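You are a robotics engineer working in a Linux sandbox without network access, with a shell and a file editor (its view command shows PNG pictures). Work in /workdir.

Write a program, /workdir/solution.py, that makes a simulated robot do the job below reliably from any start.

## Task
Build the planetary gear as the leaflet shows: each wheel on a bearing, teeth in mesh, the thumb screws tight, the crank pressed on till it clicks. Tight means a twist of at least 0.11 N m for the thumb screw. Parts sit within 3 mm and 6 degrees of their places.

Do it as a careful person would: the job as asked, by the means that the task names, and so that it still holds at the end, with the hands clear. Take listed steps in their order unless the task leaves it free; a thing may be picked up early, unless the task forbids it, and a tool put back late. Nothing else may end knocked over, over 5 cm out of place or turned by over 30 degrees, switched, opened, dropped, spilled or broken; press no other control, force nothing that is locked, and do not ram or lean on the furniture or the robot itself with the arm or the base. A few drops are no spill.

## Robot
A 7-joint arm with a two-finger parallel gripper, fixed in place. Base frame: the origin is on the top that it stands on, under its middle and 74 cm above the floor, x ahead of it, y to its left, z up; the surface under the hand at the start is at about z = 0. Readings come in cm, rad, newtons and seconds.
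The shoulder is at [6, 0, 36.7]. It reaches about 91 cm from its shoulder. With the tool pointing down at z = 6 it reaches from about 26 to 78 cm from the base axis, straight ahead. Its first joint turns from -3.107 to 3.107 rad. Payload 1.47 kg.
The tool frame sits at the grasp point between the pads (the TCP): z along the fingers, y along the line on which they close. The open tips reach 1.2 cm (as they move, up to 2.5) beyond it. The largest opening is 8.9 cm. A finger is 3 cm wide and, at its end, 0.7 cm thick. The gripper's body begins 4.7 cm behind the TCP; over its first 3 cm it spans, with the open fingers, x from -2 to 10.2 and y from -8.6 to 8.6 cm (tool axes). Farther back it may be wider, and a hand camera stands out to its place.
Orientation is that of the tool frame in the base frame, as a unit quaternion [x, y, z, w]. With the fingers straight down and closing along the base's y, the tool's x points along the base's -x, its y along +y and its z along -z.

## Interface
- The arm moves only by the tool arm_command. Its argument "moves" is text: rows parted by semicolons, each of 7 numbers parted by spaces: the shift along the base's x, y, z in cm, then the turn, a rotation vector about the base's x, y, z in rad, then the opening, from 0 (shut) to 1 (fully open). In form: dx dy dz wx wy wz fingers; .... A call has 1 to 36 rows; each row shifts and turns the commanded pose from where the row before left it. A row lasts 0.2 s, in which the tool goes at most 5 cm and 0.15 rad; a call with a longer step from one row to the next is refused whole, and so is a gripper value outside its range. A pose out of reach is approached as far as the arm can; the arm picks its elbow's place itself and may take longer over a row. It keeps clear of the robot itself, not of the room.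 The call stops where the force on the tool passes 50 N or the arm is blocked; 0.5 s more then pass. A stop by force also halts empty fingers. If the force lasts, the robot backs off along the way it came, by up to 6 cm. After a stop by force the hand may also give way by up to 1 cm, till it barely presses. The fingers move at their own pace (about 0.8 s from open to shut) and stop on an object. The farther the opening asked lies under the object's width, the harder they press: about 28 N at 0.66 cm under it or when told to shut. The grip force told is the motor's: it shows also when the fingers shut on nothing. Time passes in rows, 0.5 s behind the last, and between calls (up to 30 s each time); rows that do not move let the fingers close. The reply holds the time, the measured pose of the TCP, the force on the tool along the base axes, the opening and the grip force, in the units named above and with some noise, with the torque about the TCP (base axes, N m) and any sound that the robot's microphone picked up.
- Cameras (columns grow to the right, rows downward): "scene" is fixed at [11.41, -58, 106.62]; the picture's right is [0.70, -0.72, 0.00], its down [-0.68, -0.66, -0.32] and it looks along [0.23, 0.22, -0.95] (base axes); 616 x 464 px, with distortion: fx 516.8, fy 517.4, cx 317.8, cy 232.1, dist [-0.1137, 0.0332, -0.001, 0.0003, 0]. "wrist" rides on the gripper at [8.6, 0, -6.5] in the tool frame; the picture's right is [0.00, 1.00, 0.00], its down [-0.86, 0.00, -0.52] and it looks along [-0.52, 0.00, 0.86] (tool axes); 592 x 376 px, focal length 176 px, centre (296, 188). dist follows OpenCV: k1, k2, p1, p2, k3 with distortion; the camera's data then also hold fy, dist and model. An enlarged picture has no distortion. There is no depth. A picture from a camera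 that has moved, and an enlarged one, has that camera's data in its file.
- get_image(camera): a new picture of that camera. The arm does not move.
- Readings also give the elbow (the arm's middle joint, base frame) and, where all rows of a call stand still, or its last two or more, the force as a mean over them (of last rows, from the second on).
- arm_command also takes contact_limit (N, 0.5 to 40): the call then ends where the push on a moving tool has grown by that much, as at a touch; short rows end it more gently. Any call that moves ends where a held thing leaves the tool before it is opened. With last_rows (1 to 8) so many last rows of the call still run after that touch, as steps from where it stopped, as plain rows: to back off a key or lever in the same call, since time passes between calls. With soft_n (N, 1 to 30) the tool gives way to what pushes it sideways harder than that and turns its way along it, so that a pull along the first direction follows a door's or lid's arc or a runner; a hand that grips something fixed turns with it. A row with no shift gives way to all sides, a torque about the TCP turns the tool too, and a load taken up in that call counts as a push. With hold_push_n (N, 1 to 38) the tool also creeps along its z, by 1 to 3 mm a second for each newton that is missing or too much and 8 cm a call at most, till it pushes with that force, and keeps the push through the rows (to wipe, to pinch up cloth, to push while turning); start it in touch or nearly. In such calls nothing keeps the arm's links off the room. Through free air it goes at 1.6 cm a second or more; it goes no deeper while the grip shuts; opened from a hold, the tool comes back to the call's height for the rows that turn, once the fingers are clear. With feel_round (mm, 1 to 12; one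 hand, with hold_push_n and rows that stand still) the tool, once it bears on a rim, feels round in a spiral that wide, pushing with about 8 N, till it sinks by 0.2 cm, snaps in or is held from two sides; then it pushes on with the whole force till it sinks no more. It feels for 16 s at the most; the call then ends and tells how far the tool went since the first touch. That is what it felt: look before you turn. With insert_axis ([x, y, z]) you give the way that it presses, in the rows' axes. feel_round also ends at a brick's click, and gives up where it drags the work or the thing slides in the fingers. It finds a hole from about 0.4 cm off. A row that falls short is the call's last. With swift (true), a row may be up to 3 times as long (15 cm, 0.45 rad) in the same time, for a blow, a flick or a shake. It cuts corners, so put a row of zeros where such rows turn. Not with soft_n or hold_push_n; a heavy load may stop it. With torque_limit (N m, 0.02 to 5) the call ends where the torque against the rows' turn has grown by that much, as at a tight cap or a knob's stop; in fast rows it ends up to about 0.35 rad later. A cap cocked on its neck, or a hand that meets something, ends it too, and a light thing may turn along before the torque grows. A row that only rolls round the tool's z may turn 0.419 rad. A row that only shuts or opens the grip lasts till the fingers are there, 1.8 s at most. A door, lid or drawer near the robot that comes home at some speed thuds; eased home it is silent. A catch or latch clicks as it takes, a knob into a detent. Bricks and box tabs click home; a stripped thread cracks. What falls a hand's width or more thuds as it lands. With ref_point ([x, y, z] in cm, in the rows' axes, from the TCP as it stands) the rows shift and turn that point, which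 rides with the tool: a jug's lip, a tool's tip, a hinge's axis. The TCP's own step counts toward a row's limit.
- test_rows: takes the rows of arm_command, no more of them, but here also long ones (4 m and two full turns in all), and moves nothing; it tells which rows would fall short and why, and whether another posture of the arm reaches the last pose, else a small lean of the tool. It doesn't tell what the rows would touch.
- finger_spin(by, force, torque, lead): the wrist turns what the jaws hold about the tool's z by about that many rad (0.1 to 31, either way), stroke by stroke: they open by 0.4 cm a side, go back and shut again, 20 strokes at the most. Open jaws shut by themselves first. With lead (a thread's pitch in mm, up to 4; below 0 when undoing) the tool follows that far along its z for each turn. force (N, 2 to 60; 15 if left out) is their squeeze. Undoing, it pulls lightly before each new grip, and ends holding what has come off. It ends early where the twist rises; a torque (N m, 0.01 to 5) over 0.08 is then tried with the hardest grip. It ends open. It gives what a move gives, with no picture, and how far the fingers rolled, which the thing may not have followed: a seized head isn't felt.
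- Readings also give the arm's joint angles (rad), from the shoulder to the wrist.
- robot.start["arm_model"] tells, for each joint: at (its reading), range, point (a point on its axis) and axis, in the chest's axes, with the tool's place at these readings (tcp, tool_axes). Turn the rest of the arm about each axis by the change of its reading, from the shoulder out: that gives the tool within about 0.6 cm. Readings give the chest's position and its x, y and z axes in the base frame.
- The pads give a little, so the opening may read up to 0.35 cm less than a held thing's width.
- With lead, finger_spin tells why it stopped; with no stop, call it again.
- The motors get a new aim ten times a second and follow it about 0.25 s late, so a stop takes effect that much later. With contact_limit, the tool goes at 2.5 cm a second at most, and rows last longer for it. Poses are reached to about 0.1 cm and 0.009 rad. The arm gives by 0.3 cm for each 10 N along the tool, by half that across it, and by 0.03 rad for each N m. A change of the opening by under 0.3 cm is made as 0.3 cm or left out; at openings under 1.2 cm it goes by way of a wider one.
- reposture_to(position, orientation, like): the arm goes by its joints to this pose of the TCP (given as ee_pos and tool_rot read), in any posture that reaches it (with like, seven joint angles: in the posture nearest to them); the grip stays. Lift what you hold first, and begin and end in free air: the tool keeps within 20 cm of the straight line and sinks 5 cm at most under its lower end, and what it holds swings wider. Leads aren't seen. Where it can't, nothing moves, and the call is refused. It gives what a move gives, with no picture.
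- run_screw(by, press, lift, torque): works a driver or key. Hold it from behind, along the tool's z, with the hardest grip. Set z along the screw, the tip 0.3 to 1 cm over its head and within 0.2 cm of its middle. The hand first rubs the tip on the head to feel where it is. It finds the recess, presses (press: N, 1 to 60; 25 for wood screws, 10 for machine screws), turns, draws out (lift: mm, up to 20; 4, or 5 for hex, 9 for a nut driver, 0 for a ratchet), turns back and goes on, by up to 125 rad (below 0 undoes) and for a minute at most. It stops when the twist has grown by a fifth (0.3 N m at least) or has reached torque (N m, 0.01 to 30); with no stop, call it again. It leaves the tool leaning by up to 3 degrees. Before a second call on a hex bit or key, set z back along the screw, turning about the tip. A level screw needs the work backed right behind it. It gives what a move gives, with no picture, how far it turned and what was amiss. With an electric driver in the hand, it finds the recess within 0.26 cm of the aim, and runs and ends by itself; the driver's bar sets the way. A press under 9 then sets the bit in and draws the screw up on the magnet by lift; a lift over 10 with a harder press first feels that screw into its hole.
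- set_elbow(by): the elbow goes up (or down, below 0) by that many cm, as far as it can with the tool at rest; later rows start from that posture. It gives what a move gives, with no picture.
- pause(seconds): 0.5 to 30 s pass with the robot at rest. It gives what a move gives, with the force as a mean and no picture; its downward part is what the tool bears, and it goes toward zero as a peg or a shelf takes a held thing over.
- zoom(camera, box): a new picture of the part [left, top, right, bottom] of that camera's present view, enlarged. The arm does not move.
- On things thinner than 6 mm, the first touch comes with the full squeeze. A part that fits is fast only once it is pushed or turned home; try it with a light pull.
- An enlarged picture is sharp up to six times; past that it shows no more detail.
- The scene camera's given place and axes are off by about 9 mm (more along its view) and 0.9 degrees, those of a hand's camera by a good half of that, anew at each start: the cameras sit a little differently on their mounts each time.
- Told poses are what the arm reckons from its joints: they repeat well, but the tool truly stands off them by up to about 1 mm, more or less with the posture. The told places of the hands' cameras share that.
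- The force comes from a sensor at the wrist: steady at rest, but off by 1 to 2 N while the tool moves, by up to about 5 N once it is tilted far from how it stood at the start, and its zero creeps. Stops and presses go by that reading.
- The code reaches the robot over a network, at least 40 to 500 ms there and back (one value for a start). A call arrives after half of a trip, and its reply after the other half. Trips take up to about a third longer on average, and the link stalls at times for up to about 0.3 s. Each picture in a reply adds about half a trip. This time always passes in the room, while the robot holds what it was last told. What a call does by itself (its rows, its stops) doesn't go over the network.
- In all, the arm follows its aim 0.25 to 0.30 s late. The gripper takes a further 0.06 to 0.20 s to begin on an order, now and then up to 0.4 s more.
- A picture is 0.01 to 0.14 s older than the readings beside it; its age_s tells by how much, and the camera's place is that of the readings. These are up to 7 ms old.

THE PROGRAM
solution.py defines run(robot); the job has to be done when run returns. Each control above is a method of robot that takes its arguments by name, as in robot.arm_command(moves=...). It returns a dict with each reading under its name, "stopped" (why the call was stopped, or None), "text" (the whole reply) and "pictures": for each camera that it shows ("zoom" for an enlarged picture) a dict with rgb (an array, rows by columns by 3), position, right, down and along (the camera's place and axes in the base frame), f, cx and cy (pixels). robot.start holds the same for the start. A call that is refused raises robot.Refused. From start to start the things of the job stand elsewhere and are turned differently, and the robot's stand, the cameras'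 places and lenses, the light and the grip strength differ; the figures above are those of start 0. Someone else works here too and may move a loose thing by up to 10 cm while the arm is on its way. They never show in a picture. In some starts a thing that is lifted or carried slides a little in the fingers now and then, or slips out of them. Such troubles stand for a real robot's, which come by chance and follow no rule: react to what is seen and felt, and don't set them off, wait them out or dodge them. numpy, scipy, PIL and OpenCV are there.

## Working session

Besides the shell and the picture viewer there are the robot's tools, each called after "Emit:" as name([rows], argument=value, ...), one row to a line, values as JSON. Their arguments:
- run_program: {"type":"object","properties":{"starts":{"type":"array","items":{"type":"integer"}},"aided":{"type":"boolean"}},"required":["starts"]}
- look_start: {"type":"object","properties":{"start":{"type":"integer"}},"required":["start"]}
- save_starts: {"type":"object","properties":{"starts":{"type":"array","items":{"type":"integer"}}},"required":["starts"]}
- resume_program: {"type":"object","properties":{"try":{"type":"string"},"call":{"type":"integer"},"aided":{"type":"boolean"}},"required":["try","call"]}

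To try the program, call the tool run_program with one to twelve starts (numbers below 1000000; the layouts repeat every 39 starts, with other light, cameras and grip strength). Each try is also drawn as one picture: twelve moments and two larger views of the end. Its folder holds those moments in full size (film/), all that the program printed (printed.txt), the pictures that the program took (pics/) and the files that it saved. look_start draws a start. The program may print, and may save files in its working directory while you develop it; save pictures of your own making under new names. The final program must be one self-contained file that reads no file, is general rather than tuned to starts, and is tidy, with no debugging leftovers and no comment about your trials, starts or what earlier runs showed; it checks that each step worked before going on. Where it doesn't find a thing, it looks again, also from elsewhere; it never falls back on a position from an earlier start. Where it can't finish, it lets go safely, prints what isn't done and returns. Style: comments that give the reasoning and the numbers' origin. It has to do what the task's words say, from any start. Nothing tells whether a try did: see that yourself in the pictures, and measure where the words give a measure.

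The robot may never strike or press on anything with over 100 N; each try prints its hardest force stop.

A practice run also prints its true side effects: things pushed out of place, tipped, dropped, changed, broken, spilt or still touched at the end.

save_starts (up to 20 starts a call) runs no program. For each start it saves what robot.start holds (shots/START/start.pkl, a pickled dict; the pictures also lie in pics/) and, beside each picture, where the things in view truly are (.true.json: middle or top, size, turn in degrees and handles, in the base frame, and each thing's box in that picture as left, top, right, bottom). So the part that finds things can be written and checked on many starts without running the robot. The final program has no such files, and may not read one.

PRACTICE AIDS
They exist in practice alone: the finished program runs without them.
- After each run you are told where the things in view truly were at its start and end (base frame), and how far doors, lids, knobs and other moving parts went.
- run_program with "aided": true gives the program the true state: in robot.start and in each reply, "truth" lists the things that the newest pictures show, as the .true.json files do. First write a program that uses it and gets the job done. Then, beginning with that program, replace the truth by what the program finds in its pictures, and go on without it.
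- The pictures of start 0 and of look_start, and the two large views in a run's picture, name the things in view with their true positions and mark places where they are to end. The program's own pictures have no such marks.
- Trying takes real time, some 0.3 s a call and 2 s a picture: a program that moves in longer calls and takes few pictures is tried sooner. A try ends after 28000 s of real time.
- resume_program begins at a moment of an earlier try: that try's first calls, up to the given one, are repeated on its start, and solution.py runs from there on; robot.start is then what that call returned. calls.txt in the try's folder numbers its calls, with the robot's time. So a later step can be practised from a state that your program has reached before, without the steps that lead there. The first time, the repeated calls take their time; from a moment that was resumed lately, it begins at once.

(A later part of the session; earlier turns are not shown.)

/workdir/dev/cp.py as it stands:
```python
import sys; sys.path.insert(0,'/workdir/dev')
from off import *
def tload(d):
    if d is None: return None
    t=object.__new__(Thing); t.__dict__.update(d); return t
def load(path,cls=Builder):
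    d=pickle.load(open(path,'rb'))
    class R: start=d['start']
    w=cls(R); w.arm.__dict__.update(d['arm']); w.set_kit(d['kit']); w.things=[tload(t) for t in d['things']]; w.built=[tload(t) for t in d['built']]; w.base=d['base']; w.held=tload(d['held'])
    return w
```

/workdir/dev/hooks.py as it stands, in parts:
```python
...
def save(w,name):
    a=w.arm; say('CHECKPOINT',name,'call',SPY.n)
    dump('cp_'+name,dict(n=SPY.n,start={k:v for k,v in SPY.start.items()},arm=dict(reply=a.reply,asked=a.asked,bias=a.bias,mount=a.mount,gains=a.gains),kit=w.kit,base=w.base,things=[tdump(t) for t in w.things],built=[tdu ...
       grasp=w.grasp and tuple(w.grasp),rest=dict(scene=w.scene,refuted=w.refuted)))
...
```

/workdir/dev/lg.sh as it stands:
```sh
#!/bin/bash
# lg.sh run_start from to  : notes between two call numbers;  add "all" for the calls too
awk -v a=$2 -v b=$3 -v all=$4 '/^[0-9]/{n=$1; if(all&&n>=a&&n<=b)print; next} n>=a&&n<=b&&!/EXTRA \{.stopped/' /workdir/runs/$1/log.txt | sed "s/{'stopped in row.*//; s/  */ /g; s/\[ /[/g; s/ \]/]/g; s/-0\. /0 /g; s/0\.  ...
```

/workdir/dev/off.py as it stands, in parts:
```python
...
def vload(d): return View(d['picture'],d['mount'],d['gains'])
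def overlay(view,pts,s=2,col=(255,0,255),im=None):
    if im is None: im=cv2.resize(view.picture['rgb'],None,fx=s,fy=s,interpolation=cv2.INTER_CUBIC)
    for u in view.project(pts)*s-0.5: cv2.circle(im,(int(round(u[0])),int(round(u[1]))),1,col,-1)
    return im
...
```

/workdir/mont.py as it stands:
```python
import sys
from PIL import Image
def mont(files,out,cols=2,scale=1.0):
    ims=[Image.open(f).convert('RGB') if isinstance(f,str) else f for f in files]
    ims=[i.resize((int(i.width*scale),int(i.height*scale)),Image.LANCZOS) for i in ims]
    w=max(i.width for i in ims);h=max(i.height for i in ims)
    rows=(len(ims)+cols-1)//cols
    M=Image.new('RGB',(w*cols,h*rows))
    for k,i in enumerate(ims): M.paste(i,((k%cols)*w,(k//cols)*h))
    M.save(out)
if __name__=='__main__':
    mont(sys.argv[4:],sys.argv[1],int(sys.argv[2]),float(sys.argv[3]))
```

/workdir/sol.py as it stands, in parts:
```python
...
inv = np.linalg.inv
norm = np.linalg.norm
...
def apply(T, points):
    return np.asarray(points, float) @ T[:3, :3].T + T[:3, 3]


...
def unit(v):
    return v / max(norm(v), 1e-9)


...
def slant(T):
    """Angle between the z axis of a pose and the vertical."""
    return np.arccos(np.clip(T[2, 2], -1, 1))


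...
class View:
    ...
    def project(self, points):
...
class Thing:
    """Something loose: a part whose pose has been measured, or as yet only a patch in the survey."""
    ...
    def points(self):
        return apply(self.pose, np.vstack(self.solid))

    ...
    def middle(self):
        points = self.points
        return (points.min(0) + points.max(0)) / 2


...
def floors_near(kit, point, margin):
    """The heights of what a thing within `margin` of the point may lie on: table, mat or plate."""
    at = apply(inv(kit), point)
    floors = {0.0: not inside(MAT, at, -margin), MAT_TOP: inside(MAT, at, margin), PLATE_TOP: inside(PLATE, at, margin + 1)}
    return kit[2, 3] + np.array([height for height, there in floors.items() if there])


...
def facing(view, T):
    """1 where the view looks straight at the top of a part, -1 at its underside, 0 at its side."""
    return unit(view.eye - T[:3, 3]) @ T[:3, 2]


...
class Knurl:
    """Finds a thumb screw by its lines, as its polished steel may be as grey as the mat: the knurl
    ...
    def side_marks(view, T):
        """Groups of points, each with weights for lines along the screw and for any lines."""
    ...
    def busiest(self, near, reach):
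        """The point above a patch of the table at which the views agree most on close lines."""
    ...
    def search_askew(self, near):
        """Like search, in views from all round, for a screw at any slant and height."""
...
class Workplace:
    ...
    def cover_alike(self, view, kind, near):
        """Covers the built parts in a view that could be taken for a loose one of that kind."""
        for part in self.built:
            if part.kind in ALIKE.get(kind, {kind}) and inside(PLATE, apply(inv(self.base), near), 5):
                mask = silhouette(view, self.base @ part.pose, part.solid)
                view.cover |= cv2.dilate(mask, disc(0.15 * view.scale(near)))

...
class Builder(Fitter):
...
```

```bash
cd /workdir; W=170 dev/lg.sh 022_start2 0 400 | grep -v "step\|tap\|fit\|goal" | head -40; W=170 dev/lg.sh 022_start0 0 500 | grep -v "step\|tap\|fit\|goal" | head -40; cat > dev/t_x.py <<'E'
import sys; sys.path.insert(0,'/workdir/dev')
from cp import *
d=pickle.load(open('/workdir/runs/022_start2/ex119.pkl','rb')); V=[vload(v) for v in d['views']]
for i,v in enumerate(V): Image.fromarray(overlay(v,Thing('screw',d['pose']).points[::3],1)).save(f'v/t{i}.png')
mont('v/a.png',3,0.9,[f'v/t{i}.png' for i in range(len(V))]) if 0 else None
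print(len(V))
E
python3 dev/t_x.py; python3 mont.py v/a.png 3 0.9 v/t0.png v/t1.png v/t2.png v/t3.png v/t4.png
```

```text
# survey 10 [('pla', -9, -22, 0.9), ('pla', -27, -8, 0.8), ('pla', -16, -7, 0.7), ('spa', 32, -10, 0.6), ('spa', 25, 7, 0.6), ('spa', 3, 10, 0.7), ('sun', -31, -22, 0.8),
# examine 50 screw 0.88 merit 2.15 [24.05 -8.32 1.74] tilt 90.0
# plan screw direct None
# plan screw grasp lying None
# plan screw awkwa lying ('cost', 1.1, 'open', 3.72, 'z.up', -0.96, 'cam', 0.3)
# picked screw 2.48 [0.02 0 0.02 0 0 0.]
# examine 74 screw 0.83 merit 1.0 [19.27 -1.65 1.71] tilt 90.0
# plan screw direct ('cost', 1.12, 'open', 3.1, 'z.up', -0.62, 'cam', 0.79)
# picked screw 1.85 [-0.07 0 0.02 0 0 0.]
# DROP 13 screw (11, 2, 0.8) now [11.1 1.88 2.19]
# survey 4 [('spa', 25, 7, 0.6), ('spa', 3, 10, 0.7), ('car', 16, 11, 0.8), ('cra', 5, -16, 0.9), ('scr', 11, 2, 1.2)]
# CHECKPOINT 13 call 100
# examine 119 screw 0.42 merit 1.15 [11.08 1.7 0.13] tilt 17.19
# survey 4 [('spa', 25, 7, 0.6), ('spa', 3, 10, 0.7), ('car', 16, 11, 0.8), ('cra', 5, -16, 0.9), ('scr', 11, 2, 0.3), ('scr', 27, 13, 1.1)]
# examine 147 screw 0.35 merit 1.12 [29.63 13.47 0.91] tilt 91.61
# survey 2 [('spa', 25, 7, 0.6), ('car', 16, 11, 0.8), ('scr', 26, 13, 0.3)]
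# survey 1 [('spa', 25, 7, 0.6), ('car', 16, 11, 0.8), ('scr', 26, 13, 0.3)]
# survey 1 [('spa', 3, 10, 0.7), ('scr', 11, 2, 0.3)]
# survey 1 []
# survey 1 [('cra', 5, -16, 0.9)]
# survey 1 []
# survey 1 [('rin', -19, 4, 0.7)]
# survey 1 [('spa', 32, -10, 0.6)]
# survey 1 [('pla', -9, -22, 0.9), ('pla', -16, -7, 0.7), ('bea', -16, -15, 1.3), ('bea', -11, -15, 1.3)]
# survey 1 []
# survey 1 [('pla', -27, -8, 0.8), ('sun', -31, -22, 0.8), ('bea', -22, -15, 1.3), ('bea', -27, -15, 1.3)]
# survey 1 []
# survey 1 []
# examine 205 screw 0.42 merit 1.0 [0.49 -0.09 2.53] tilt 7.69
# examine 224 screw 0.37 merit 2.42 [6.65 -0.31 2.62] tilt 73.86
# examine 245 screw 0.33 merit 1.91 [25.41 13.43 1.05] tilt 110.85
# examine 265 screw 0.34 merit 2.2 [23.42 13.4 0.78] tilt 91.76
# examine 270 screw 0.74 merit 1.93 [-16.36 -15.32 3.59] tilt 175.43
# plan screw direct None
# plan screw grasp toppling ('cost', 3.1, 'open', 3.1, 'z.up', -0.7, 'cam', 0.72)
# picked screw 2.18 [-0.06 0 0.02 0.01 0 0.]
# TROUBLE the fingers closed to 2.2 cm on the screw
# survey 2 [('pla', -9, -22, 0.9), ('pla', -27, -8, 0.8), ('pla', -16, -7, 0.8), ('sun', -31, -22, 0.8), ('bea', -27, -15, 1.4), ('bea', -16, -15, 1.4), ('bea', -22, -15,
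# survey 1 [('pla', -9, -22, 0.9), ('pla', -16, -7, 0.8), ('bea', -11, -15, 1.4), ('bea', -16, -15, 1.4)]
# survey 1 [('pla', -27, -8, 0.8), ('sun', -31, -22, 0.8), ('bea', -27, -15, 1.4), ('bea', -22, -15, 1.4)]
# survey 10 [('pla', -32, -21, 0.9), ('pla', -2, -12, 0.8), ('pla', 8, 12, 0.9), ('spa', 24, -19, 0.7), ('spa', 32, -14, 0.6), ('spa', 32, -4, 0.8), ('sun', -14, -22, 0.8
# examine 56 screw 0.91 merit 2.17 [21.18 -4.82 1.78] tilt 90.0
# plan screw direct None
# plan screw grasp lying ('cost', 1.02, 'open', 3.1, 'z.up', -0.97, 'cam', -0.26)
# picked screw 1.8 [-0.02 0 0.03 0 0 0.]
# examine 76 screw 0.95 merit 1.0 [15.24 3.59 1.94] tilt 98.18
# plan screw direct None
# plan screw grasp lying ('cost', 0.82, 'open', 3.1, 'z.up', -0.97, 'cam', -0.26)
# picked screw 1.8 [-0.02 0 0.05 0 0 0.]
# examine 96 screw 0.83 merit 1.0 [19.69 -0.67 1.72] tilt 90.0
# plan screw direct ('cost', 1.32, 'open', 3.1, 'z.up', -0.62, 'cam', 0.79)
# picked screw 1.8 [0.05 0 0.04 0 0 -0.]
# DROP 13 screw (11, 2, 0.8) now [10.94 2.08 2.12]
# survey 4 [('pla', -2, -12, 0.8), ('pla', 8, 12, 0.9), ('spa', 24, -19, 0.8), ('car', 23, 8, 0.9), ('cra', 17, -19, 0.9), ('scr', 11, 3, 1.2)]
# CHECKPOINT 13 call 123
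# examine 142 screw 0.37 merit 1.17 [7.21 -0.1 0.6] tilt 67.41
# survey 4 [('pla', -2, -12, 0.8), ('pla', 8, 12, 0.9), ('spa', 24, -19, 0.8), ('car', 23, 8, 0.9), ('cra', 17, -19, 0.9), ('scr', 11, 2, 0.3)]
# survey 1 [('car', 23, 8, 0.9)]
# survey 1 [('pla', 8, 12, 0.9), ('scr', 11, 2, 0.3)]
# survey 1 [('spa', 24, -19, 0.8), ('cra', 17, -19, 0.9)]
# survey 1 [('pla', -2, -12, 0.8)]
# survey 1 []
# survey 1 [('rin', -20, 4, 0.8)]
# survey 1 [('spa', 32, -14, 0.6), ('spa', 32, -4, 0.8)]
# survey 1 [('sun', -14, -22, 0.8), ('bea', -11, -15, 1.3), ('bea', -17, -15, 1.2)]
# survey 1 []
# survey 1 [('pla', -32, -21, 0.9), ('bea', -27, -15, 1.3), ('bea', -22, -15, 1.2)]
# survey 1 []
# survey 1 []
# examine 206 screw 0.32 merit 1.0 [-1.12 6.53 3.05] tilt 92.77
# examine 225 screw 0.42 merit 2.37 [6.43 0.31 2.8] tilt 74.81
# examine 229 screw 0.67 merit 1.31 [-11.08 -14.94 3.53] tilt 174.6
# plan screw direct None
# plan screw grasp toppling None
# plan screw grasp elsewhere None
# plan screw awkwa toppling None
# plan screw awkwa elsewhere ('cost', 0.75, 'open', 3.1, 'z.up', -0.99, 'cam', 0.15)
# picked screw 2.17 [-0.04 0 0.01 0 0 0.]
# TROUBLE the fingers closed to 2.2 cm on the screw
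# survey 3 [('pla', -32, -21, 0.9), ('pla', -2, -12, 0.8), ('sun', -14, -22, 0.8), ('bea', -11, -15, 1.3), ('bea', -28, -15, 1.3), ('bea', -17, -15, 1.2), ('bea', -22, -1
5
```

View /workdir/v/a.png

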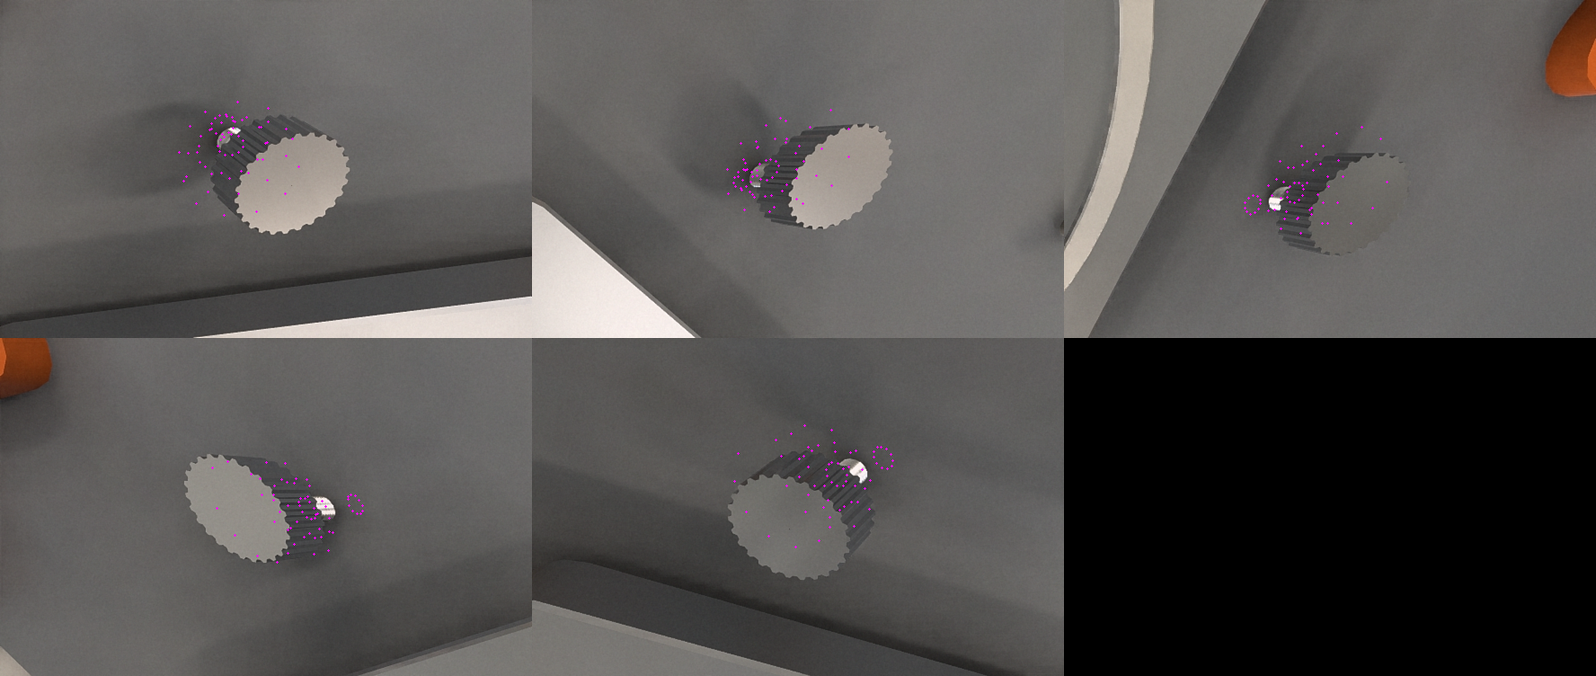

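```bash
cd /workdir; cat > dev/t_x.py <<'E'
import sys; sys.path.insert(0,'/workdir/dev')
from cp import *
import sol
old=Knurl.pattern
def pattern(self, view, T):
    upturned = facing(view, T) < -0.86
    groups = self.END_MARKS if upturned else self.side_marks(view, T)
    points = np.vstack([group[0] for group in groups])
    lined, busy = np.vstack([np.tile(group[1:], (len(group[0]), 1)) for group in groups]).T
    sight=unit(apply(inv(T),view.eye)-self.HEAD)
    if sight[2]>0.5:
        under=points+np.outer(1.5-points[:,2],sight/sight[2])
        shown=(points[:,2]>1.5)|(norm(under[:,:2],axis=1)>1.0)
        lined,busy=lined*shown,busy*shown
    pixels = view.project(apply(T, points))
    way = (view.project(apply(T, points + 0.1 * (np.cross(Z, points) if upturned else Z))) - pixels) @ [1, 1j]
    doubled = -lined * (way / np.maximum(abs(way), 1e-6)) ** 2
    return pixels, np.c_[doubled.real, doubled.imag, busy] / 120
for f in sorted(glob.glob('/workdir/runs/02[234]_start*/ex*.pkl')):
    d=pickle.load(open(f,'rb'))
    if d['kind']!='screw' or len(d['views'])<3: continue
    V=[vload(v) for v in d['views']]; th=tload(d['thing']); kit=d['kit']
    near=th.middle if th.measured else np.r_[th.middle[:2],floors_near(kit,th.middle,0).max()+.8]
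    if 'built' in d:
        class W_: pass
        w=W_(); w.built=[tload(t) for t in d['built']]; w.base=d['base']
        for v in V: Builder.cover_alike(w,v,'screw',near)
    out=[]
    for p in (old,pattern):
        Knurl.pattern=p; K=Knurl(V,near); T,g=K.search_askew(near); out.append(f'{g:.2f} {(inv(kit)@T)[:3,3].round(2)} {np.degrees(slant(T)):.0f}')
    print(f[14:],apply(inv(kit),near).round(1),apply(inv(kit),K.busiest(near,2.5)).round(1),' | '.join(out),flush=True)
E
timeout 550 python3 dev/t_x.py
```

```text
022_start0/ex1065.pkl [-1.   7.9  1.3] [-1.6  6.1  2.6] 0.37 [-2.52  6.12  3.03] 113 | 0.37 [-2.52  6.12  3.03] 113
022_start0/ex1168.pkl [-1.   7.9  1.3] [-1.6  6.1  2.6] 0.37 [0.89 6.45 2.9 ] 114 | 0.37 [0.89 6.45 2.9 ] 114
022_start0/ex1189.pkl [-21.9 -16.2   1.6] [-22.2 -14.9   0.8] 0.51 [-21.42 -15.6    0.12] 47 | 0.48 [-20.02 -14.93   1.03] 90
022_start0/ex1273.pkl [-1.1  8.1  1.1] [-1.8  6.1  2.6] 0.35 [0.62 6.53 2.98] 96 | 0.35 [0.62 6.53 2.99] 97
022_start0/ex1360.pkl [-1.   7.9  1.3] [-1.6  6.1  2.6] 0.37 [0.97 6.47 2.88] 113 | 0.37 [0.97 6.47 2.88] 113
022_start0/ex1379.pkl [ -6.9 -12.1   1.6] [ -7.  -12.1   2.4] 0.50 [ -7.09 -13.14   0.94] 21 | 0.41 [ -5.68 -11.06   3.4 ] 138
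022_start0/ex1400.pkl [-22.  -16.2   1.6] [-22.3 -15.    0.8] 0.52 [-22.77 -13.93   0.5 ] 62 | 0.49 [-23.89 -14.37   1.16] 92
022_start0/ex1419.pkl [-5.7  5.6  3.6] [-5.8  2.2  2.6] 0.31 [-5.5   3.65  3.04] 90 | 0.31 [-5.5   3.65  3.04] 90
022_start0/ex142.pkl [10.9  2.5  1.6] [7.5 2.4 1. ] 0.37 [ 7.21 -0.1   0.6 ] 67 | 0.33 [ 7.26 -0.19  0.76] 88
022_start0/ex1512.pkl [10.9  0.4  1.6] [7.5 0.2 1. ] 0.32 [ 7.47 -0.95  1.05] 90 | 0.29 [ 7.19 -2.35  0.43] 68
022_start0/ex1560.pkl [-21.3  13.3   0.8] [-22.8  13.3   0.8] 0.34 [-25.54  13.15   0.62] 93 | 0.33 [-25.55  13.15   0.62] 93
022_start0/ex1627.pkl [-1.1  8.1  1.1] [-1.3  6.4  2.8] 0.38 [1.23 6.31 2.75] 90 | 0.36 [1.14 6.47 2.95] 94
022_start0/ex206.pkl [-1.1  8.1  1.1] [-2.4  5.8  2.6] 0.32 [-1.12  6.53  3.05] 93 | 0.32 [-1.12  6.53  3.05] 93
022_start0/ex225.pkl [10.7  2.4  1.6] [7.5 2.4 2.6] 0.42 [6.43 0.31 2.8 ] 75 | 0.34 [6.47 0.28 2.84] 77
022_start0/ex302.pkl [-1.   7.9  1.3] [-2.4  5.8  2.6] 0.34 [-1.18  6.56  3.  ] 92 | 0.35 [-1.13  6.56  2.98] 89
022_start0/ex322.pkl [-10.6 -16.1   1.6] [-10.9 -14.9   0.8] 0.52 [-11.3  -15.54  -0.19] 43 | 0.48 [-12.31 -13.83   1.35] 87
022_start0/ex402.pkl [-1.1  8.1  1.1] [-2.   5.9  2.6] 0.35 [-0.93  6.58  2.93] 93 | 0.35 [-0.93  6.58  2.93] 93
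022_start0/ex486.pkl [-1.   7.9  1.3] [-1.6  6.1  2.6] 0.36 [-2.54  6.16  3.08] 115 | 0.36 [-2.54  6.16  3.08] 115
022_start0/ex569.pkl [-1.   7.9  1.3] [-1.6  6.1  2.6] 0.37 [-2.5   6.12  3.13] 116 | 0.37 [-2.5   6.12  3.13] 116
022_start0/ex619.pkl [-11.  -15.1   2.1] [-10.8 -14.8   0.8] 0.54 [-11.59 -15.22  -0.23] 43 | 0.49 [-12.25 -16.54   1.03] 89
022_start0/ex677.pkl [-1.1  8.1  1.1] [-1.8  6.1  2.6] 0.35 [0.67 6.59 2.99] 94 | 0.34 [0.52 6.59 2.99] 95
022_start0/ex701.pkl [10.7  2.4  1.6] [7.5 2.4 2.8] 0.36 [6.27 0.53 2.85] 71 | 0.31 [7.38 3.62 2.83] 110
022_start0/ex723.pkl [-11.4  13.4   0.8] [-9.3 13.4  0.8] 0.34 [-7.79 13.2   0.83] 94 | 0.33 [-6.84 13.21  0.97] 110
022_start0/ex752.pkl [ 19.8 -18.4   1.6] [ 19.9 -19.3   1.4] 0.49 [ 18.92 -17.19   1.53] 90 | 0.49 [ 18.92 -17.19   1.53] 90
022_start0/ex806.pkl [-5.6  5.6  3.6] [-5.8  2.2  2.6] 0.33 [-6.48  1.2   2.99] 92 | 0.32 [-6.49  1.18  3.03] 93
022_start0/ex874.pkl [-1.   7.9  1.3] [-1.6  6.1  2.6] 0.36 [0.97 6.45 2.89] 116 | 0.36 [0.97 6.45 2.89] 116
022_start0/ex889.pkl [-5.7  5.5  3.6] [-5.8  2.1  2.6] 0.34 [-5.57  3.57  3.04] 89 | 0.34 [-5.57  3.57  3.04] 89
022_start0/ex911.pkl [-10.6  13.4   0.8] [-11.8  13.3   0.8] 0.36 [-13.01  13.19   0.78] 89 | 0.35 [-10.15  13.17   0.82] 91
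022_start0/ex931.pkl [10.8  2.5  1.6] [7.4 2.4 0.8] 0.38 [ 7.23 -0.44  0.54] 68 | 0.33 [ 7.28 -0.34  0.81] 89
022_start2/ex1067.pkl [0.1 0.  7.9] [-0.   0.   3.9] 0.42 [ 0.5  -0.11  2.49] 8 | 0.40 [ 0.19 -0.2   6.61] 176
022_start2/ex1139.pkl [0.1 0.  7.9] [-0.   0.   3.9] 0.42 [-0.04 -0.43  2.63] 9 | 0.39 [ 0.19 -0.19  6.58] 178
022_start2/ex119.pkl [10.7  2.   1.6] [11.1  2.   1.7] 0.42 [11.08  1.7   0.13] 17 | 0.28 [11.46  3.    3.53] 163
022_start2/ex1233.pkl [-8.7 -3.2  1.6] [-8.7 -3.1  1.7] 0.43 [-8.82 -3.11  0.44] 16 | 0.31 [-7.6  -2.46  3.62] 159
022_start2/ex1297.pkl [ 0.3 -0.1  7.9] [-0.   0.   3.9] 0.41 [ 0.47 -0.16  2.52] 8 | 0.34 [-0.21  0.21  6.42] 176
022_start2/ex1318.pkl [-8.9 -3.   1.6] [-8.8 -3.   1.7] 0.47 [-8.63 -3.03  0.39] 7 | 0.32 [-7.63 -2.42  3.63] 159
022_start2/ex1333.pkl [-5.5  5.6  3.6] [-5.5  5.8  3.5] 0.49 [-5.59  5.57  2.17] 11 | 0.33 [-5.7   4.75  4.01] 127
022_start2/ex1402.pkl [0.1 0.  7.9] [-0.   0.   3.9] 0.41 [ 0.5  -0.12  2.53] 7 | 0.37 [ 0.28 -0.08  6.44] 178
022_start2/ex147.pkl [26.7 13.4  0.8] [27.5 13.6  0.9] 0.35 [29.63 13.47  0.91] 92 | 0.34 [29.36 13.46  1.02] 112
022_start2/ex1472.pkl [0.1 0.  7.9] [-0.   0.   4.1] 0.40 [ 0.42 -0.15  2.71] 3 | 0.38 [0.1  0.   6.68] 179
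022_start2/ex1539.pkl [0.1 0.  7.9] [-0.   0.   3.9] 0.42 [ 0.47 -0.13  2.53] 6 | 0.35 [-0.2   0.21  6.42] 176
022_start2/ex1609.pkl [0.1 0.  7.9] [-0.   0.   3.9] 0.41 [ 0.47 -0.15  2.54] 6 | 0.39 [ 0.19 -0.18  6.56] 176
022_start2/ex205.pkl [0.1 0.  7.9] [-0.   0.   3.9] 0.42 [ 0.49 -0.09  2.53] 8 | 0.39 [ 0.19 -0.21  6.52] 177
022_start2/ex224.pkl [10.7  2.   1.6] [7.4 2.  2.5] 0.37 [ 6.65 -0.31  2.62] 74 | 0.35 [ 6.59 -0.33  2.68] 81
022_start2/ex245.pkl [23.  13.4  0.8] [23.6 13.5  0.9] 0.33 [25.41 13.43  1.05] 111 | 0.33 [25.41 13.43  1.05] 111
022_start2/ex265.pkl [25.6 13.4  0.8] [25.8 13.5  0.9] 0.34 [23.42 13.4   0.78] 92 | 0.34 [23.41 13.4   0.81] 93
022_start2/ex335.pkl [0.1 0.  7.9] [-0.   0.   3.9] 0.43 [-0.19 -0.52  2.66] 14 | 0.39 [ 0.26 -0.05  6.56] 177
022_start2/ex405.pkl [0.1 0.  7.9] [-0.   0.   3.9] 0.41 [ 0.37 -0.34  2.55] 9 | 0.40 [ 0.19 -0.18  6.57] 177
022_start2/ex474.pkl [0.1 0.  7.9] [-0.   0.   4.1] 0.42 [ 0.36 -0.15  2.69] 3 | 0.39 [ 0.21 -0.18  6.66] 176
022_start2/ex528.pkl [28.7 13.4  0.8] [28.2 13.6  0.9] 0.36 [29.8  13.49  0.94] 92 | 0.36 [29.79 13.49  0.95] 92
022_start2/ex562.pkl [ 0.3 -0.1  7.9] [-0.   0.   3.9] 0.42 [ 0.5  -0.12  2.52] 8 | 0.41 [ 0.2  -0.21  6.58] 176
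022_start2/ex603.pkl [  4.4 -18.1   1.6] [  4.3 -19.8   1.5] 0.41 [  5.42 -19.87   0.38] 67 | 0.38 [  5.66 -19.82   0.39] 73
022_start2/ex630.pkl [-4.8 15.6  0.8] [-4.2 13.2  0.9] 0.35 [-6.54 13.06  0.72] 86 | 0.35 [-6.26 13.05  0.95] 110
022_start2/ex708.pkl [-5.5  5.4  3.6] [-5.6  5.7  3.5] 0.50 [-5.59  5.56  2.19] 11 | 0.34 [-5.69  5.02  4.15] 130
022_start2/ex782.pkl [0.1 0.  7.9] [-0.   0.   3.9] 0.42 [ 0.37 -0.15  2.55] 6 | 0.41 [ 0.18 -0.18  6.6 ] 176
022_start2/ex797.pkl [-5.4  5.6  3.6] [-5.6  5.6  3.5] 0.49 [-5.55  5.59  2.23] 12 | 0.32 [-5.73  5.01  4.19] 134
022_start2/ex818.pkl [-4.6 15.7  0.8] [-3.6 13.2  0.9] 0.38 [-4.93 13.02  0.79] 87 | 0.38 [-4.93 13.02  0.81] 88
022_start2/ex838.pkl [ 5.1 13.3  0.8] [ 1.6 13.3  0.9] 0.32 [ 0.65 13.07  1.06] 113 | 0.32 [ 0.65 13.07  1.06] 113
022_start2/ex920.pkl [ 0.3 -0.1  7.9] [-0.   0.   3.9] 0.42 [ 0.46 -0.12  2.5 ] 7 | 0.40 [ 0.22 -0.17  6.6 ] 176
022_start2/ex994.pkl [0.1 0.  7.9] [-0.   0.   4.1] 0.45 [-0.11 -0.5   2.72] 11 | 0.40 [ 0.08 -0.07  6.7 ] 179
023_start5/ex1042.pkl [2.6 7.8 1.7] [3.6 7.5 2.7] 0.23 [5.03 7.57 2.66] 90 | 0.23 [5.03 7.57 2.66] 90
023_start5/ex1117.pkl [2.  7.8 1.7] [3.6 7.5 2.7] 0.24 [5.36 7.53 2.89] 92 | 0.23 [5.31 7.52 2.88] 92
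023_start5/ex1185.pkl [2.4 0.6 3.6] [2.7 1.6 4.7] 0.27 [1.67 0.58 3.24] 67 | 0.23 [1.69 0.61 3.22] 66
023_start5/ex1254.pkl [2.3 7.8 1.7] [3.9 7.5 2.7] 0.23 [4.95 7.67 2.84] 112 | 0.23 [4.95 7.67 2.84] 112
023_start5/ex1332.pkl [2.6 7.8 1.7] [3.9 7.5 2.7] 0.23 [5.33 7.56 2.62] 90 | 0.24 [1.39 7.52 3.08] 112
023_start5/ex1350.pkl [2.2 1.6 3.9] [2.5 1.8 4.9] 0.26 [1.87 0.47 3.44] 65 | 0.24 [1.88 0.42 3.42] 67
023_start5/ex1418.pkl [2.6 7.8 1.7] [3.9 7.5 2.7] 0.24 [2.68 7.56 2.74] 93 | 0.24 [2.68 7.56 2.74] 93
023_start5/ex1432.pkl [2.8 0.4 3.6] [2.6 1.6 4.5] 0.36 [1.46 0.65 2.88] 63 | 0.34 [1.47 0.69 2.83] 61
023_start5/ex1447.pkl [ 6.9 -9.8  1.6] [ 6.1 -7.4  2.7] 0.31 [ 3.64 -7.55  2.93] 111 | 0.31 [ 3.64 -7.55  2.93] 111
023_start5/ex1462.pkl [  5.8 -11.3   1.6] [  5.7 -10.7   1.7] 0.32 [  6.6  -12.77   1.72] 93 | 0.33 [  6.64 -12.78   1.73] 95
023_start5/ex1612.pkl [2.3 7.8 1.7] [3.9 7.5 2.7] 0.23 [2.7  7.58 2.61] 89 | 0.23 [2.79 7.49 2.89] 107
023_start5/ex1627.pkl [2.9 0.5 3.6] [2.7 1.8 4.7] 0.32 [1.65 0.61 3.23] 68 | 0.28 [3.54 3.67 4.65] 111
023_start5/ex1642.pkl [ 6.9 -9.6  1.6] [ 5.8 -7.4  2.7] 0.31 [ 3.5  -7.47  2.72] 95 | 0.31 [ 3.65 -7.56  2.95] 112
023_start5/ex1657.pkl [  5.9 -11.1   1.6] [  5.6 -10.6   1.7] 0.27 [ 6.03 -9.08  0.98] 91 | 0.30 [ 6.   -8.62  2.58] 110
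023_start5/ex1814.pkl [2.3 7.8 1.7] [3.6 7.5 2.7] 0.23 [4.79 7.57 2.92] 112 | 0.23 [5.28 7.54 2.84] 91
023_start5/ex1833.pkl [2.3 1.6 3.8] [2.5 1.8 4.7] 0.34 [1.63 0.5  3.07] 67 | 0.25 [1.67 0.55 3.25] 69
023_start5/ex1901.pkl [2.6 7.8 1.7] [3.6 7.5 2.7] 0.24 [5.6  7.56 2.66] 90 | 0.24 [5.61 7.56 2.66] 90
023_start5/ex664.pkl [  6.1 -11.    1.6] [  5.6 -10.7   1.7] 0.33 [ 6.15 -8.69  1.84] 96 | 0.32 [ 6.24 -8.7   1.82] 95
023_start5/ex687.pkl [ 6.8 -9.4  1.6] [ 5.7 -7.5  2.9] 0.31 [ 2.85 -7.56  2.11] 86 | 0.28 [ 3.27 -7.93  3.51] 109
023_start5/ex725.pkl [-13.7   1.5   1.7] [-10.5   1.2   2.3] 0.90 [-9.87  3.08  1.8 ] 90 | 0.88 [-9.83  3.1   1.78] 91
023_start5/ex854.pkl [-6.8  5.7  4.1] [-7.6  3.   2.3] 0.28 [-7.43  4.02  2.2 ] 74 | 0.28 [-7.48  4.25  2.38] 88
023_start5/ex907.pkl [-3.2  1.   3.6] [-3.   2.3  4.5] 0.31 [-3.57  2.09  2.38] 3 | 0.27 [-3.12  2.23  5.75] 176
023_start5/ex970.pkl [2.6 7.8 1.5] [3.6 7.5 2.7] 0.23 [5.6  7.59 2.84] 90 | 0.23 [5.6  7.59 2.84] 90
024_start48/ex1061.pkl [-7.6 -5.1  1.8] [-5.7 -7.6  2.5] 0.27 [-4.37 -7.54  2.67] 87 | 0.27 [-7.21 -7.26  2.73] 94
024_start48/ex1079.pkl [6.9 6.9 3.6] [4.8 7.6 2.5] 0.33 [3.33 7.47 2.82] 96 | 0.32 [3.33 7.47 2.82] 96
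024_start48/ex1094.pkl [7.3 0.3 3.6] [ 7.4 -2.2  2.7] 0.30 [ 7.46 -3.89  2.14] 72 | 0.28 [ 7.57 -4.52  2.62] 103
024_start48/ex1109.pkl [ 3.1 13.3  0.8] [ 2.4 13.2  0.9] 0.37 [ 0.96 13.07  0.84] 94 | 0.37 [ 4.95 13.07  0.85] 95
024_start48/ex663.pkl [-4.1 -7.4  3.9] [-3.6 -7.5  2.3] 0.36 [-4.84 -7.57  2.86] 113 | 0.36 [-4.84 -7.57  2.86] 113
024_start48/ex700.pkl [-1.4 -3.1  3.6] [-1.1 -4.6  4.3] 0.65 [-1.46 -2.52  4.8 ] 120 | 0.65 [-1.46 -2.52  4.8 ] 120
024_start48/ex742.pkl [-1.4 -3.1  3.6] [-1.1 -4.6  4.3] 0.64 [-1.45 -2.5   4.76] 120 | 0.64 [-1.45 -2.5   4.76] 120
024_start48/ex853.pkl [-1.3 -3.1  3.6] [-1.4 -4.6  4.3] 0.59 [-1.44 -2.5   4.85] 120 | 0.59 [-1.44 -2.5   4.85] 120
024_start48/ex929.pkl [7.3 0.5 3.6] [ 7.4 -2.   2.7] 0.30 [ 7.48 -3.9   2.16] 72 | 0.29 [ 7.55 -4.37  2.53] 101
```

```bash
cd /workdir; cat src/40_view.py src/45_findkit.py; for s in runs/020_start*; do echo $s; cat $s/printed.txt | cut -c1-400; done
```

```text
# ---------------------------------------------------------------- pictures

class View:
    """A picture with its camera. Pixel coordinates count from the picture's corner."""

    def __init__(self, picture, mount=np.zeros(6), gains=np.ones(3)):
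        self.picture, self.gains = picture, gains
        self.told = shift(picture["position"])
        self.told[:3, :3] = np.stack([picture[k] for k in ("right", "down", "along")], 1)
        self.size = np.array(picture["rgb"].shape[1::-1], float)
        self.focal = np.array([picture["f"], picture.get("fy", picture["f"])])
        self.centre = np.array([picture["cx"], picture["cy"]])
        self.cover = np.zeros(picture["rgb"].shape[:2], np.uint8)   # where it tells nothing of a part
        self.correct(mount)

    def correct(self, mount):
        self.camera = self.told @ twist(mount)
        self.eye = self.camera[:3, 3]

    def project(self, points):
        p = (np.asarray(points, float) - self.eye) @ self.camera[:3, :3]
        xy = p[..., :2] / np.maximum(p[..., 2:], 1e-3)
        if "dist" in self.picture:
            k1, k2 = self.picture["dist"][:2]
            r2 = np.minimum((xy ** 2).sum(-1, keepdims=True), 1.0)
            xy = xy * (1 + k1 * r2 + k2 * r2 ** 2)
        return self.centre + self.focal * xy

    def ray(self, pixel):
        return unit(self.camera[:3, :3] @ np.r_[(pixel - self.centre) / self.focal, 1])

    def holds(self, pixels, margin=2):
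        return ((pixels > margin) & (pixels < self.size - margin)).all(-1)

    def scale(self, point):
        """Pixels to the cm at a point."""
        return self.focal[0] / ((point - self.eye) @ self.camera[:3, 2])

    def rgb(self):
        balanced = (self.picture["rgb"] * self.gains).astype(np.float32)
        return cv2.GaussianBlur(balanced, (0, 0), 0.6)

    def light(self):
        return log_light(self.rgb)

    def pale(self):
        """Like light, with all strong colours dark."""
        return log_light(self.rgb.min(-1, keepdims=True))

    def from_above(self, image, frame, box, z, cell):
        """The image laid on the plane z of a frame (rows along y), and where it is known."""
        pixels = self.project(apply(frame, plane_grid(box, z, cell)))
        return sample(image, pixels), self.holds(pixels)


def plane_grid(box, z, cell):
    x, y = np.meshgrid(np.arange(box[0], box[1], cell), np.arange(box[2], box[3], cell))
    return np.stack([x, y, np.full(x.shape, z)], -1)


def sample(image, pixels):
    at = np.clip(pixels - 0.5, -1e4, 1e4).astype(np.float32)
    return cv2.remap(image, at[..., 0], at[..., 1], cv2.INTER_LINEAR, borderMode=cv2.BORDER_REPLICATE)


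def log_light(rgb):
    """Brightness on a scale on which contrasts do not depend on the exposure."""
    return np.log(rgb.mean(-1) + 12).astype(np.float32)


def colourfulness(rgb, kind):
    """Saturation where the hue is that of the part, falling to zero for other hues."""
    r, g, b = np.moveaxis(rgb, -1, 0)
    u, v = r - (g + b) / 2, (g - b) * 0.866
    hue, spread = HUES[kind]
    off = abs(wrap(np.arctan2(v, u) - rad(hue))) / rad(spread)
    return (np.hypot(u, v) / (rgb.max(-1) + 10) * np.clip(3 - 2 * off, 0, 1)).astype(np.float32)


def find_edges(image, pixels, normals, reach, sign):
    """Along each normal, the place and height of the strongest step within `reach` pixels.

    sign is 1 where the image rises along the normal, -1 where it falls, 0 for either."""
    along = np.arange(-reach - 1.5, reach + 1.6, 0.5)
    profile = sample(image, pixels[:, None] + along[None, :, None] * normals[:, None])
    steps, along = profile[:, 4:] - profile[:, :-4], along[2:-2]
    sign = np.broadcast_to(sign, len(pixels))[:, None]
    steps = np.where(sign == 0, abs(steps), steps * sign)
    best = np.argmax(steps[:, 1:-1] * np.exp(-0.5 * (along[1:-1] / reach) ** 2), 1) + 1
    before, peak, after = (steps[np.arange(len(best)), best + k] for k in (-1, 0, 1))
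    between = np.clip(0.5 * (before - after) / np.minimum(before - 2 * peak + after, -1e-6), -1, 1)
    return pixels + (along[best] + 0.5 * between)[:, None] * normals, peak


def rim(view, T, radius, z, sign, centre=(0, 0), count=48):
    """A circle in the frame T: its points, their outward normals in the picture, and the sign."""
    points = polar(radius, angles(count), z) + (*centre[:2], 0)
    pixels = view.project(apply(T, points))
    tangents = np.roll(pixels, -1, 0) - np.roll(pixels, 1, 0)
    normals = tangents[:, ::-1] * [1, -1] / norm(tangents, axis=1, keepdims=True)
    normals *= np.sign((normals * (pixels - pixels.mean(0))).sum())
    return points, normals, np.full(count, sign)


def joined(curves):
    return [np.concatenate(column) for column in zip(*curves)]


def silhouette(view, T, pieces, zoom=1.0):
    mask = np.zeros((view.size[::-1] * zoom).astype(int), np.uint8)
    for piece in pieces:
        hull = cv2.convexHull(((view.project(apply(T, piece)) * zoom - 0.5) * 16).astype(np.int32))
        cv2.fillConvexPoly(mask, hull, 1, shift=4)
    return mask


def outline(view, T, pieces, sign, whole=None, spacing=4):
    """Like rim, for the outline of a union of convex pieces, which may be part of a whole."""
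    points, normals = [], []
    for piece in pieces:
        pixels = view.project(apply(T, piece))
        order = cv2.convexHull(pixels.astype(np.float32), returnPoints=False).ravel()
        a, b = order, np.roll(order, -1)
        sides = pixels[b] - pixels[a]
        lengths = np.maximum(norm(sides, axis=1), 1e-6)
        ends = np.cumsum(lengths)
        at = np.arange(spacing / 2, min(ends[-1], 4000), spacing)
        side = np.searchsorted(ends, at)
        share = (1 - (ends[side] - at) / lengths[side])[:, None]
        points.append(piece[a[side]] * (1 - share) + piece[b[side]] * share)
        normals.append((sides[:, ::-1] * [1, -1] / lengths[:, None])[side])
    points, normals = np.vstack(points), np.vstack(normals)
    beyond = view.project(apply(T, points)) + 2.5 * normals
    bare = sample(silhouette(view, T, whole or pieces), beyond[None])[0] == 0
    return points[bare], normals[bare], np.full(bare.sum(), sign)


def fit_edges(cues, place, x, spread, reaches):
    """Moves a model till its curves lie on the edges in the pictures.

    place(x) gives the model's pose. A cue is a view, an image of it, curves(view, pose) and the
    least step in that image that counts as an edge. x is held to its first value with the
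    standard deviations `spread`. Returns x and the share of the curves' points that ended
    on an edge; `reaches` are the distances in pixels within which each round looks for one."""
    x0, misses = np.array(x, float), np.ones(1)
    for reach in reaches:
        T, found, total = place(x), [], 0
        for view, image, curves, least_step in cues:
            points, normals, signs = curves(view, T)
            pixels = view.project(apply(T, points))
            seen = view.holds(pixels)
            if not seen.any():
                continue
            edges, steps = find_edges(image, pixels[seen], normals[seen], reach, signs[seen])
            clear = steps > least_step
            found.append((view, points[seen][clear], edges[clear], normals[seen][clear]))
            total += seen.sum()
        if sum(len(f[1]) for f in found) < 12:
            return x, 0.0

        def distances(x):
            T = place(x)
            return np.concatenate([((v.project(apply(T, p)) - e) * n).sum(1) for v, p, e, n in found])

        def residuals(x):
            # Cauchy weights; neighbouring points err alike, so the prior counts threefold.
            d, soft = distances(x), max(0.7, reach / 3)
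            return np.r_[np.sign(d) * soft * np.sqrt(np.log1p((d / soft) ** 2)), 3 * (x - x0) / spread]

        x = least_squares(residuals, x, x_scale=spread, max_nfev=8).x
        misses = abs(distances(x))
    place(x)
    return x, (misses < 0.75 * reaches[-1]).sum() / total


# ---------------------------------------------------------------- finding the kit

def rough_kit_frames(view):
    """Likely poses of the kit, best first: a dark mat with a lighter plate and a white track."""
    cell, world, window = 0.5, (-110, 110, -110, 110), (-36, 36, -36, 36)
    layers = []
    for image, z, blur in ((view.light, MAT_TOP, 8), (view.pale, TRACK_TOP, 2)):
        light, known = view.from_above(image, np.eye(4), world, z, cell)
        layers.append(np.clip(light - cv2.GaussianBlur(light, (0, 0), blur), -0.15, 0.15) * known)
    radius = norm(plane_grid((-8, 8.1, -8, 8.1), 0, cell), axis=-1)
    track = (abs(radius - np.mean(TRACK_RADII)) < 0.35).astype(np.float32)
    beside = (abs(abs(radius - np.mean(TRACK_RADII)) - 0.9) < 0.3).astype(np.float32)
    round_score = cv2.filter2D(layers[1], -1, track / track.sum() - beside / beside.sum())
    round_score[abs(norm(plane_grid(world, 0, cell), axis=-1) - 48) > 22] = -1   # out of the arm's reach
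    grid, frames = plane_grid(window, 0, cell), []
    for yaw in angles(120):
        at = apply(turn(-yaw * Z), grid)
        dark = inside(MAT, at) & ~inside(MAT, at, -2.0)
        bright = inside(MAT, at, 2.0) & ~inside(MAT, at)
        marks = inside(RACK, at) | inside(LABEL, at)
        kernel = bright / bright.sum() - dark / dark.sum() + 0.4 * marks / marks.sum()
        score = cv2.filter2D(layers[0], -1, kernel.astype(np.float32)) + round_score
        row, column = np.unravel_index(score.argmax(), score.shape)
        frames.append((score[row, column], world[0] + column * cell, world[2] + row * cell, yaw))
    best = []
    for score, x, y, yaw in sorted(frames, reverse=True):
        if all(np.hypot(x - b[1], y - b[2]) > 5 or abs(wrap(yaw - b[3])) > 0.3 for b in best):
            best.append((score, x, y, yaw))
    return [(score, shift(x, y, 0) @ turn(yaw * Z)) for score, x, y, yaw in best[:3]]


def track_curves(view, T):
    return joined([rim(view, T, radius, TRACK_TOP, sign, count=72)
                   for radius, sign in zip(TRACK_RADII, (1, -1))])


def pin_curves(view, T):
    return joined([rim(view, T, PIN_HOLE, PIN_TOP, 1, pin, 36) for pin in PINS])


def head_curves(view, T):
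    return rim(view, T, SCREW_RIM, SCREW_TOP, 0, count=96)


def grey_cues(views, *curve_sets):
    return [(view, view.light, curves, 0.03) for view in views for curves in curve_sets]


def level(frame, x):
    """The frame moved by x, y, z and a turn about the vertical."""
    return frame @ shift(x[:3]) @ turn(x[3] * Z)


def search_level(cues, frame, reach):
    """The shift and turn of the frame, as for level, that lays most of the curves on edges."""
    offsets, best = plane_grid((-reach, reach, -reach, reach), 0, 0.08).reshape(-1, 3), []
    for yaw in np.arange(-0.2, 0.21, 0.04):
        T, scores = frame @ turn(yaw * Z), np.zeros(len(offsets))
        for view, image, curves, least_step in cues:
            points, normals, signs = (column[::2] for column in curves(view, T))
            if len(points):
                pixels = view.project(apply(T, points) + (offsets @ frame[:3, :3].T)[:, None])
                steps = sample(image, pixels + 3 * normals) - sample(image, pixels - 3 * normals)
                scores += (np.clip(steps * signs / (4 * least_step), -1, 1) * view.holds(pixels)).sum(1)
        best.append((scores.max(), np.r_[offsets[scores.argmax()], yaw]))
    return max(best, key=first)[1]


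def fit_camera(views, kit):
    """The camera's seat, the kit's pose and the share of edges that agree with them."""
    spread = np.r_[0.5, 0.5, 0.8, 0.015, 0.015, 0.015, 1, 1, 0.1, 0.1]

    def place(x):
        for view in views:
            view.correct(x[:6])
        return level(kit, x[6:])

    def brightness_of_holes(yaw):
        holes = apply(place(x) @ turn(yaw * Z), (PINS[:, None] + polar(0.15, angles(8), PIN_TOP)))
        return sum(sample(view.light, view.project(holes)).mean() for view in views)

    x, _ = fit_edges(grey_cues(views, track_curves), place, np.zeros(10), spread, (24, 16, 10, 6, 3))
    kit = kit @ shift(x[6:9]) @ turn(min(np.arange(-0.2, 0.2, 0.01), key=brightness_of_holes) * Z)
    x[6:] = 0
    x, share = fit_edges(grey_cues(views, track_curves, pin_curves), place, x, spread, (4, 3, 2, 2))
    return x[:6], place(x), share


runs/020_start1
start 1
0 209; 1 283; 2 404; 3 481; 4 532; 5 608; 6 662; 7 721; 8 767; 9 824; 10 969; 11 1010; 12 1052; 13 1340; 14 1713; 15 2008; crank: the crank has slipped out of the fingers
crank: the crank has slipped out of the fingers
16 2291; DONE
runs/020_start11
start 11
0 174; 1 269; 2 392; 3 505; 4 562; 5 621; 6 713; 7 761; ring: the fingers cannot get at the ring
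ring: the fingers cannot get at the ring
ring: the fingers cannot get at the ring
ring: the fingers cannot get at the ring
ring: the fingers cannot get at the ring
ring: the fingers cannot get at the ring
ring: the fingers cannot get at the ring
ring: the fingers cannot get at the ring
END Trouble('the ring could not be fitted') 
runs/020_start14
start 14
0 127; 1 191; 2 260; 3 324; 4 371; 5 453; 6 498; 7 542; 8 585; spacer: the way was cut short: stopped in row 6: the held thing left the tool; the commanded pose is now the measured one
9 658; 10 689; 11 806; 12 840; screw: a move was stopped: stopped in row 1: the held thing left the tool; the commanded pose is now the measured one
screw: a move was stopped: stopped in row 1: the held thing left the tool; the commanded pose is now the measured one
13 1157; 14 1447; 15 1709; 16 1801; DONE
runs/020_start42
start 42
0 149; 1 219; 2 292; 3 362; 4 412; planet: the planet is no longer where it was
5 500; 6 542; 7 586; 8 636; 9 699; 10 772; 11 809; 12 846; 13 1130; 14 1411; 15 1699; 16 1834; DONE
runs/020_start43
start 43
0 137; bearing: the way was cut short: stopped in row 17: the held thing left the tool; the commanded pose is now the measured one
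1 269; 2 339; END Hopeless('no bearing is to be found') 
runs/020_start47
start 47
0 173; 1 255; 2 383; 3 501; 4 558; 5 643; 6 694; 7 755; 8 838; 9 906; 10 948; 11 982; carrier: the carrier stopped 0.8 cm above its place
12 1095; 13 1393; 14 1701; 15 2022; 16 2173; DONE
runs/020_start48
start 48
0 174; 1 254; 2 336; 3 418; planet: the planet is no longer where it was
4 536; 5 596; 6 648; 7 707; 8 758; 9 800; 10 884; 11 919; 12 958; 13 1272; 14 1565; 15 1891; 16 2086; DONE
runs/020_start49
start 49
0 171; 1 257; 2 346; 3 447; 4 502; 5 606; 6 674; 7 744; 8 788; spacer: the spacer is no longer where it was
9 874; spacer: a move was stopped: stopped in row 2: the held thing left the tool; the commanded pose is now the measured one
10 1081; 11 1124; 12 1195; screw: the screw has slipped out of the fingers
13 1511; 14 1804; 15 2176; 16 2353; DONE
runs/020_start5
start 5
0 132; 1 198; 2 258; 3 318; 4 366; 5 447; 6 500; 7 543; 8 600; 9 640; 10 678; 11 714; 12 744; screw: the screw's head does not show after turning
13 1042; screw: the screw's head does not show after turning
14 1389; 15 1646; 16 1769; DONE
runs/020_start57
start 57
0 135; 1 203; 2 270; 3 337; 4 400; 5 458; 6 538; 7 581; 8 623; 9 657; 10 691; 11 768; 12 812; 13 1043; 14 1292; 15 1570; 16 1706; DONE
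runs/020_start7
start 7
0 149; 1 255; 2 360; 3 425; 4 558; 5 605; 6 662; 7 709; ring: the ring has not stayed in its place
8 809; 9 866; spacer: the spacer is no longer where it was
10 926; 11 958; 12 987; 13 1244; screw: the way was cut short: stopped in row 5: the held thing left the tool; the commanded pose is now the measured one
14 1590; screw: the fingers cannot get at the screw
screw: the fingers cannot get at the screw
screw: the fingers cannot get at the screw
screw: the fingers cannot get at the screw
screw: the fingers cannot get at the screw
screw: the fingers cannot get at the screw
screw: the fingers cannot get at the screw
screw: the fingers cannot get at the screw
END Trouble('the screw could not be fitted') 
runs/020_start84
start 84
0 218; 1 304; 2 446; 3 524; 4 578; 5 638; 6 693; 7 773; 8 824; 9 870; 10 908; 11 989; 12 1027; 13 1301; 14 1601; 15 1876; 16 1988; DONE
```

```bash
cd /workdir; cat > dev/t_x.py <<'E'
import sys; sys.path.insert(0,'/workdir/dev')
from cp import *
L=[]
for f in sorted(glob.glob('/workdir/runs/02[1234]_start*/ex*.pkl')):
    d=pickle.load(open(f,'rb'))
    if d['kind']!='screw' or len(d['views'])>2: continue
    th=tload(d['thing']); at=apply(inv(d['kit']),th.middle)
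    if f.split('/')[-2] in('022_start0','022_start2') and min(norm(at[:2]-p) for p in ((11,2),(-5.5,5.5),(-8.7,-3)))<1.6: print(f,at); L.append(f)
print(len(glob.glob('/workdir/runs/020_start*/head*.pkl')))
ims=[]
for i,f in enumerate(L[:3]):
    d=pickle.load(open(f,'rb'))
    for j,v in enumerate(d['views']): Image.fromarray(v['picture']['rgb']).save(f'v/t{2*i+j}.png')
E
python3 dev/t_x.py;  python3 mont.py v/a.png 3 0.9 v/t0.png v/t1.png v/t2.png v/t3.png v/t4.png v/t5.png
```

```text
/workdir/runs/022_start0/ex1423.pkl [10.688  2.375  1.4  ]
/workdir/runs/022_start0/ex1482.pkl [-5.688  5.562  1.4  ]
/workdir/runs/022_start0/ex1705.pkl [-9.   -1.75  1.4 ]
/workdir/runs/022_start2/ex1246.pkl [-8.75  -3.188  1.4  ]
/workdir/runs/022_start2/ex731.pkl [-5.438  5.5    1.4  ]
/workdir/runs/022_start2/ex847.pkl [10.687  2.062  1.4  ]
62
```

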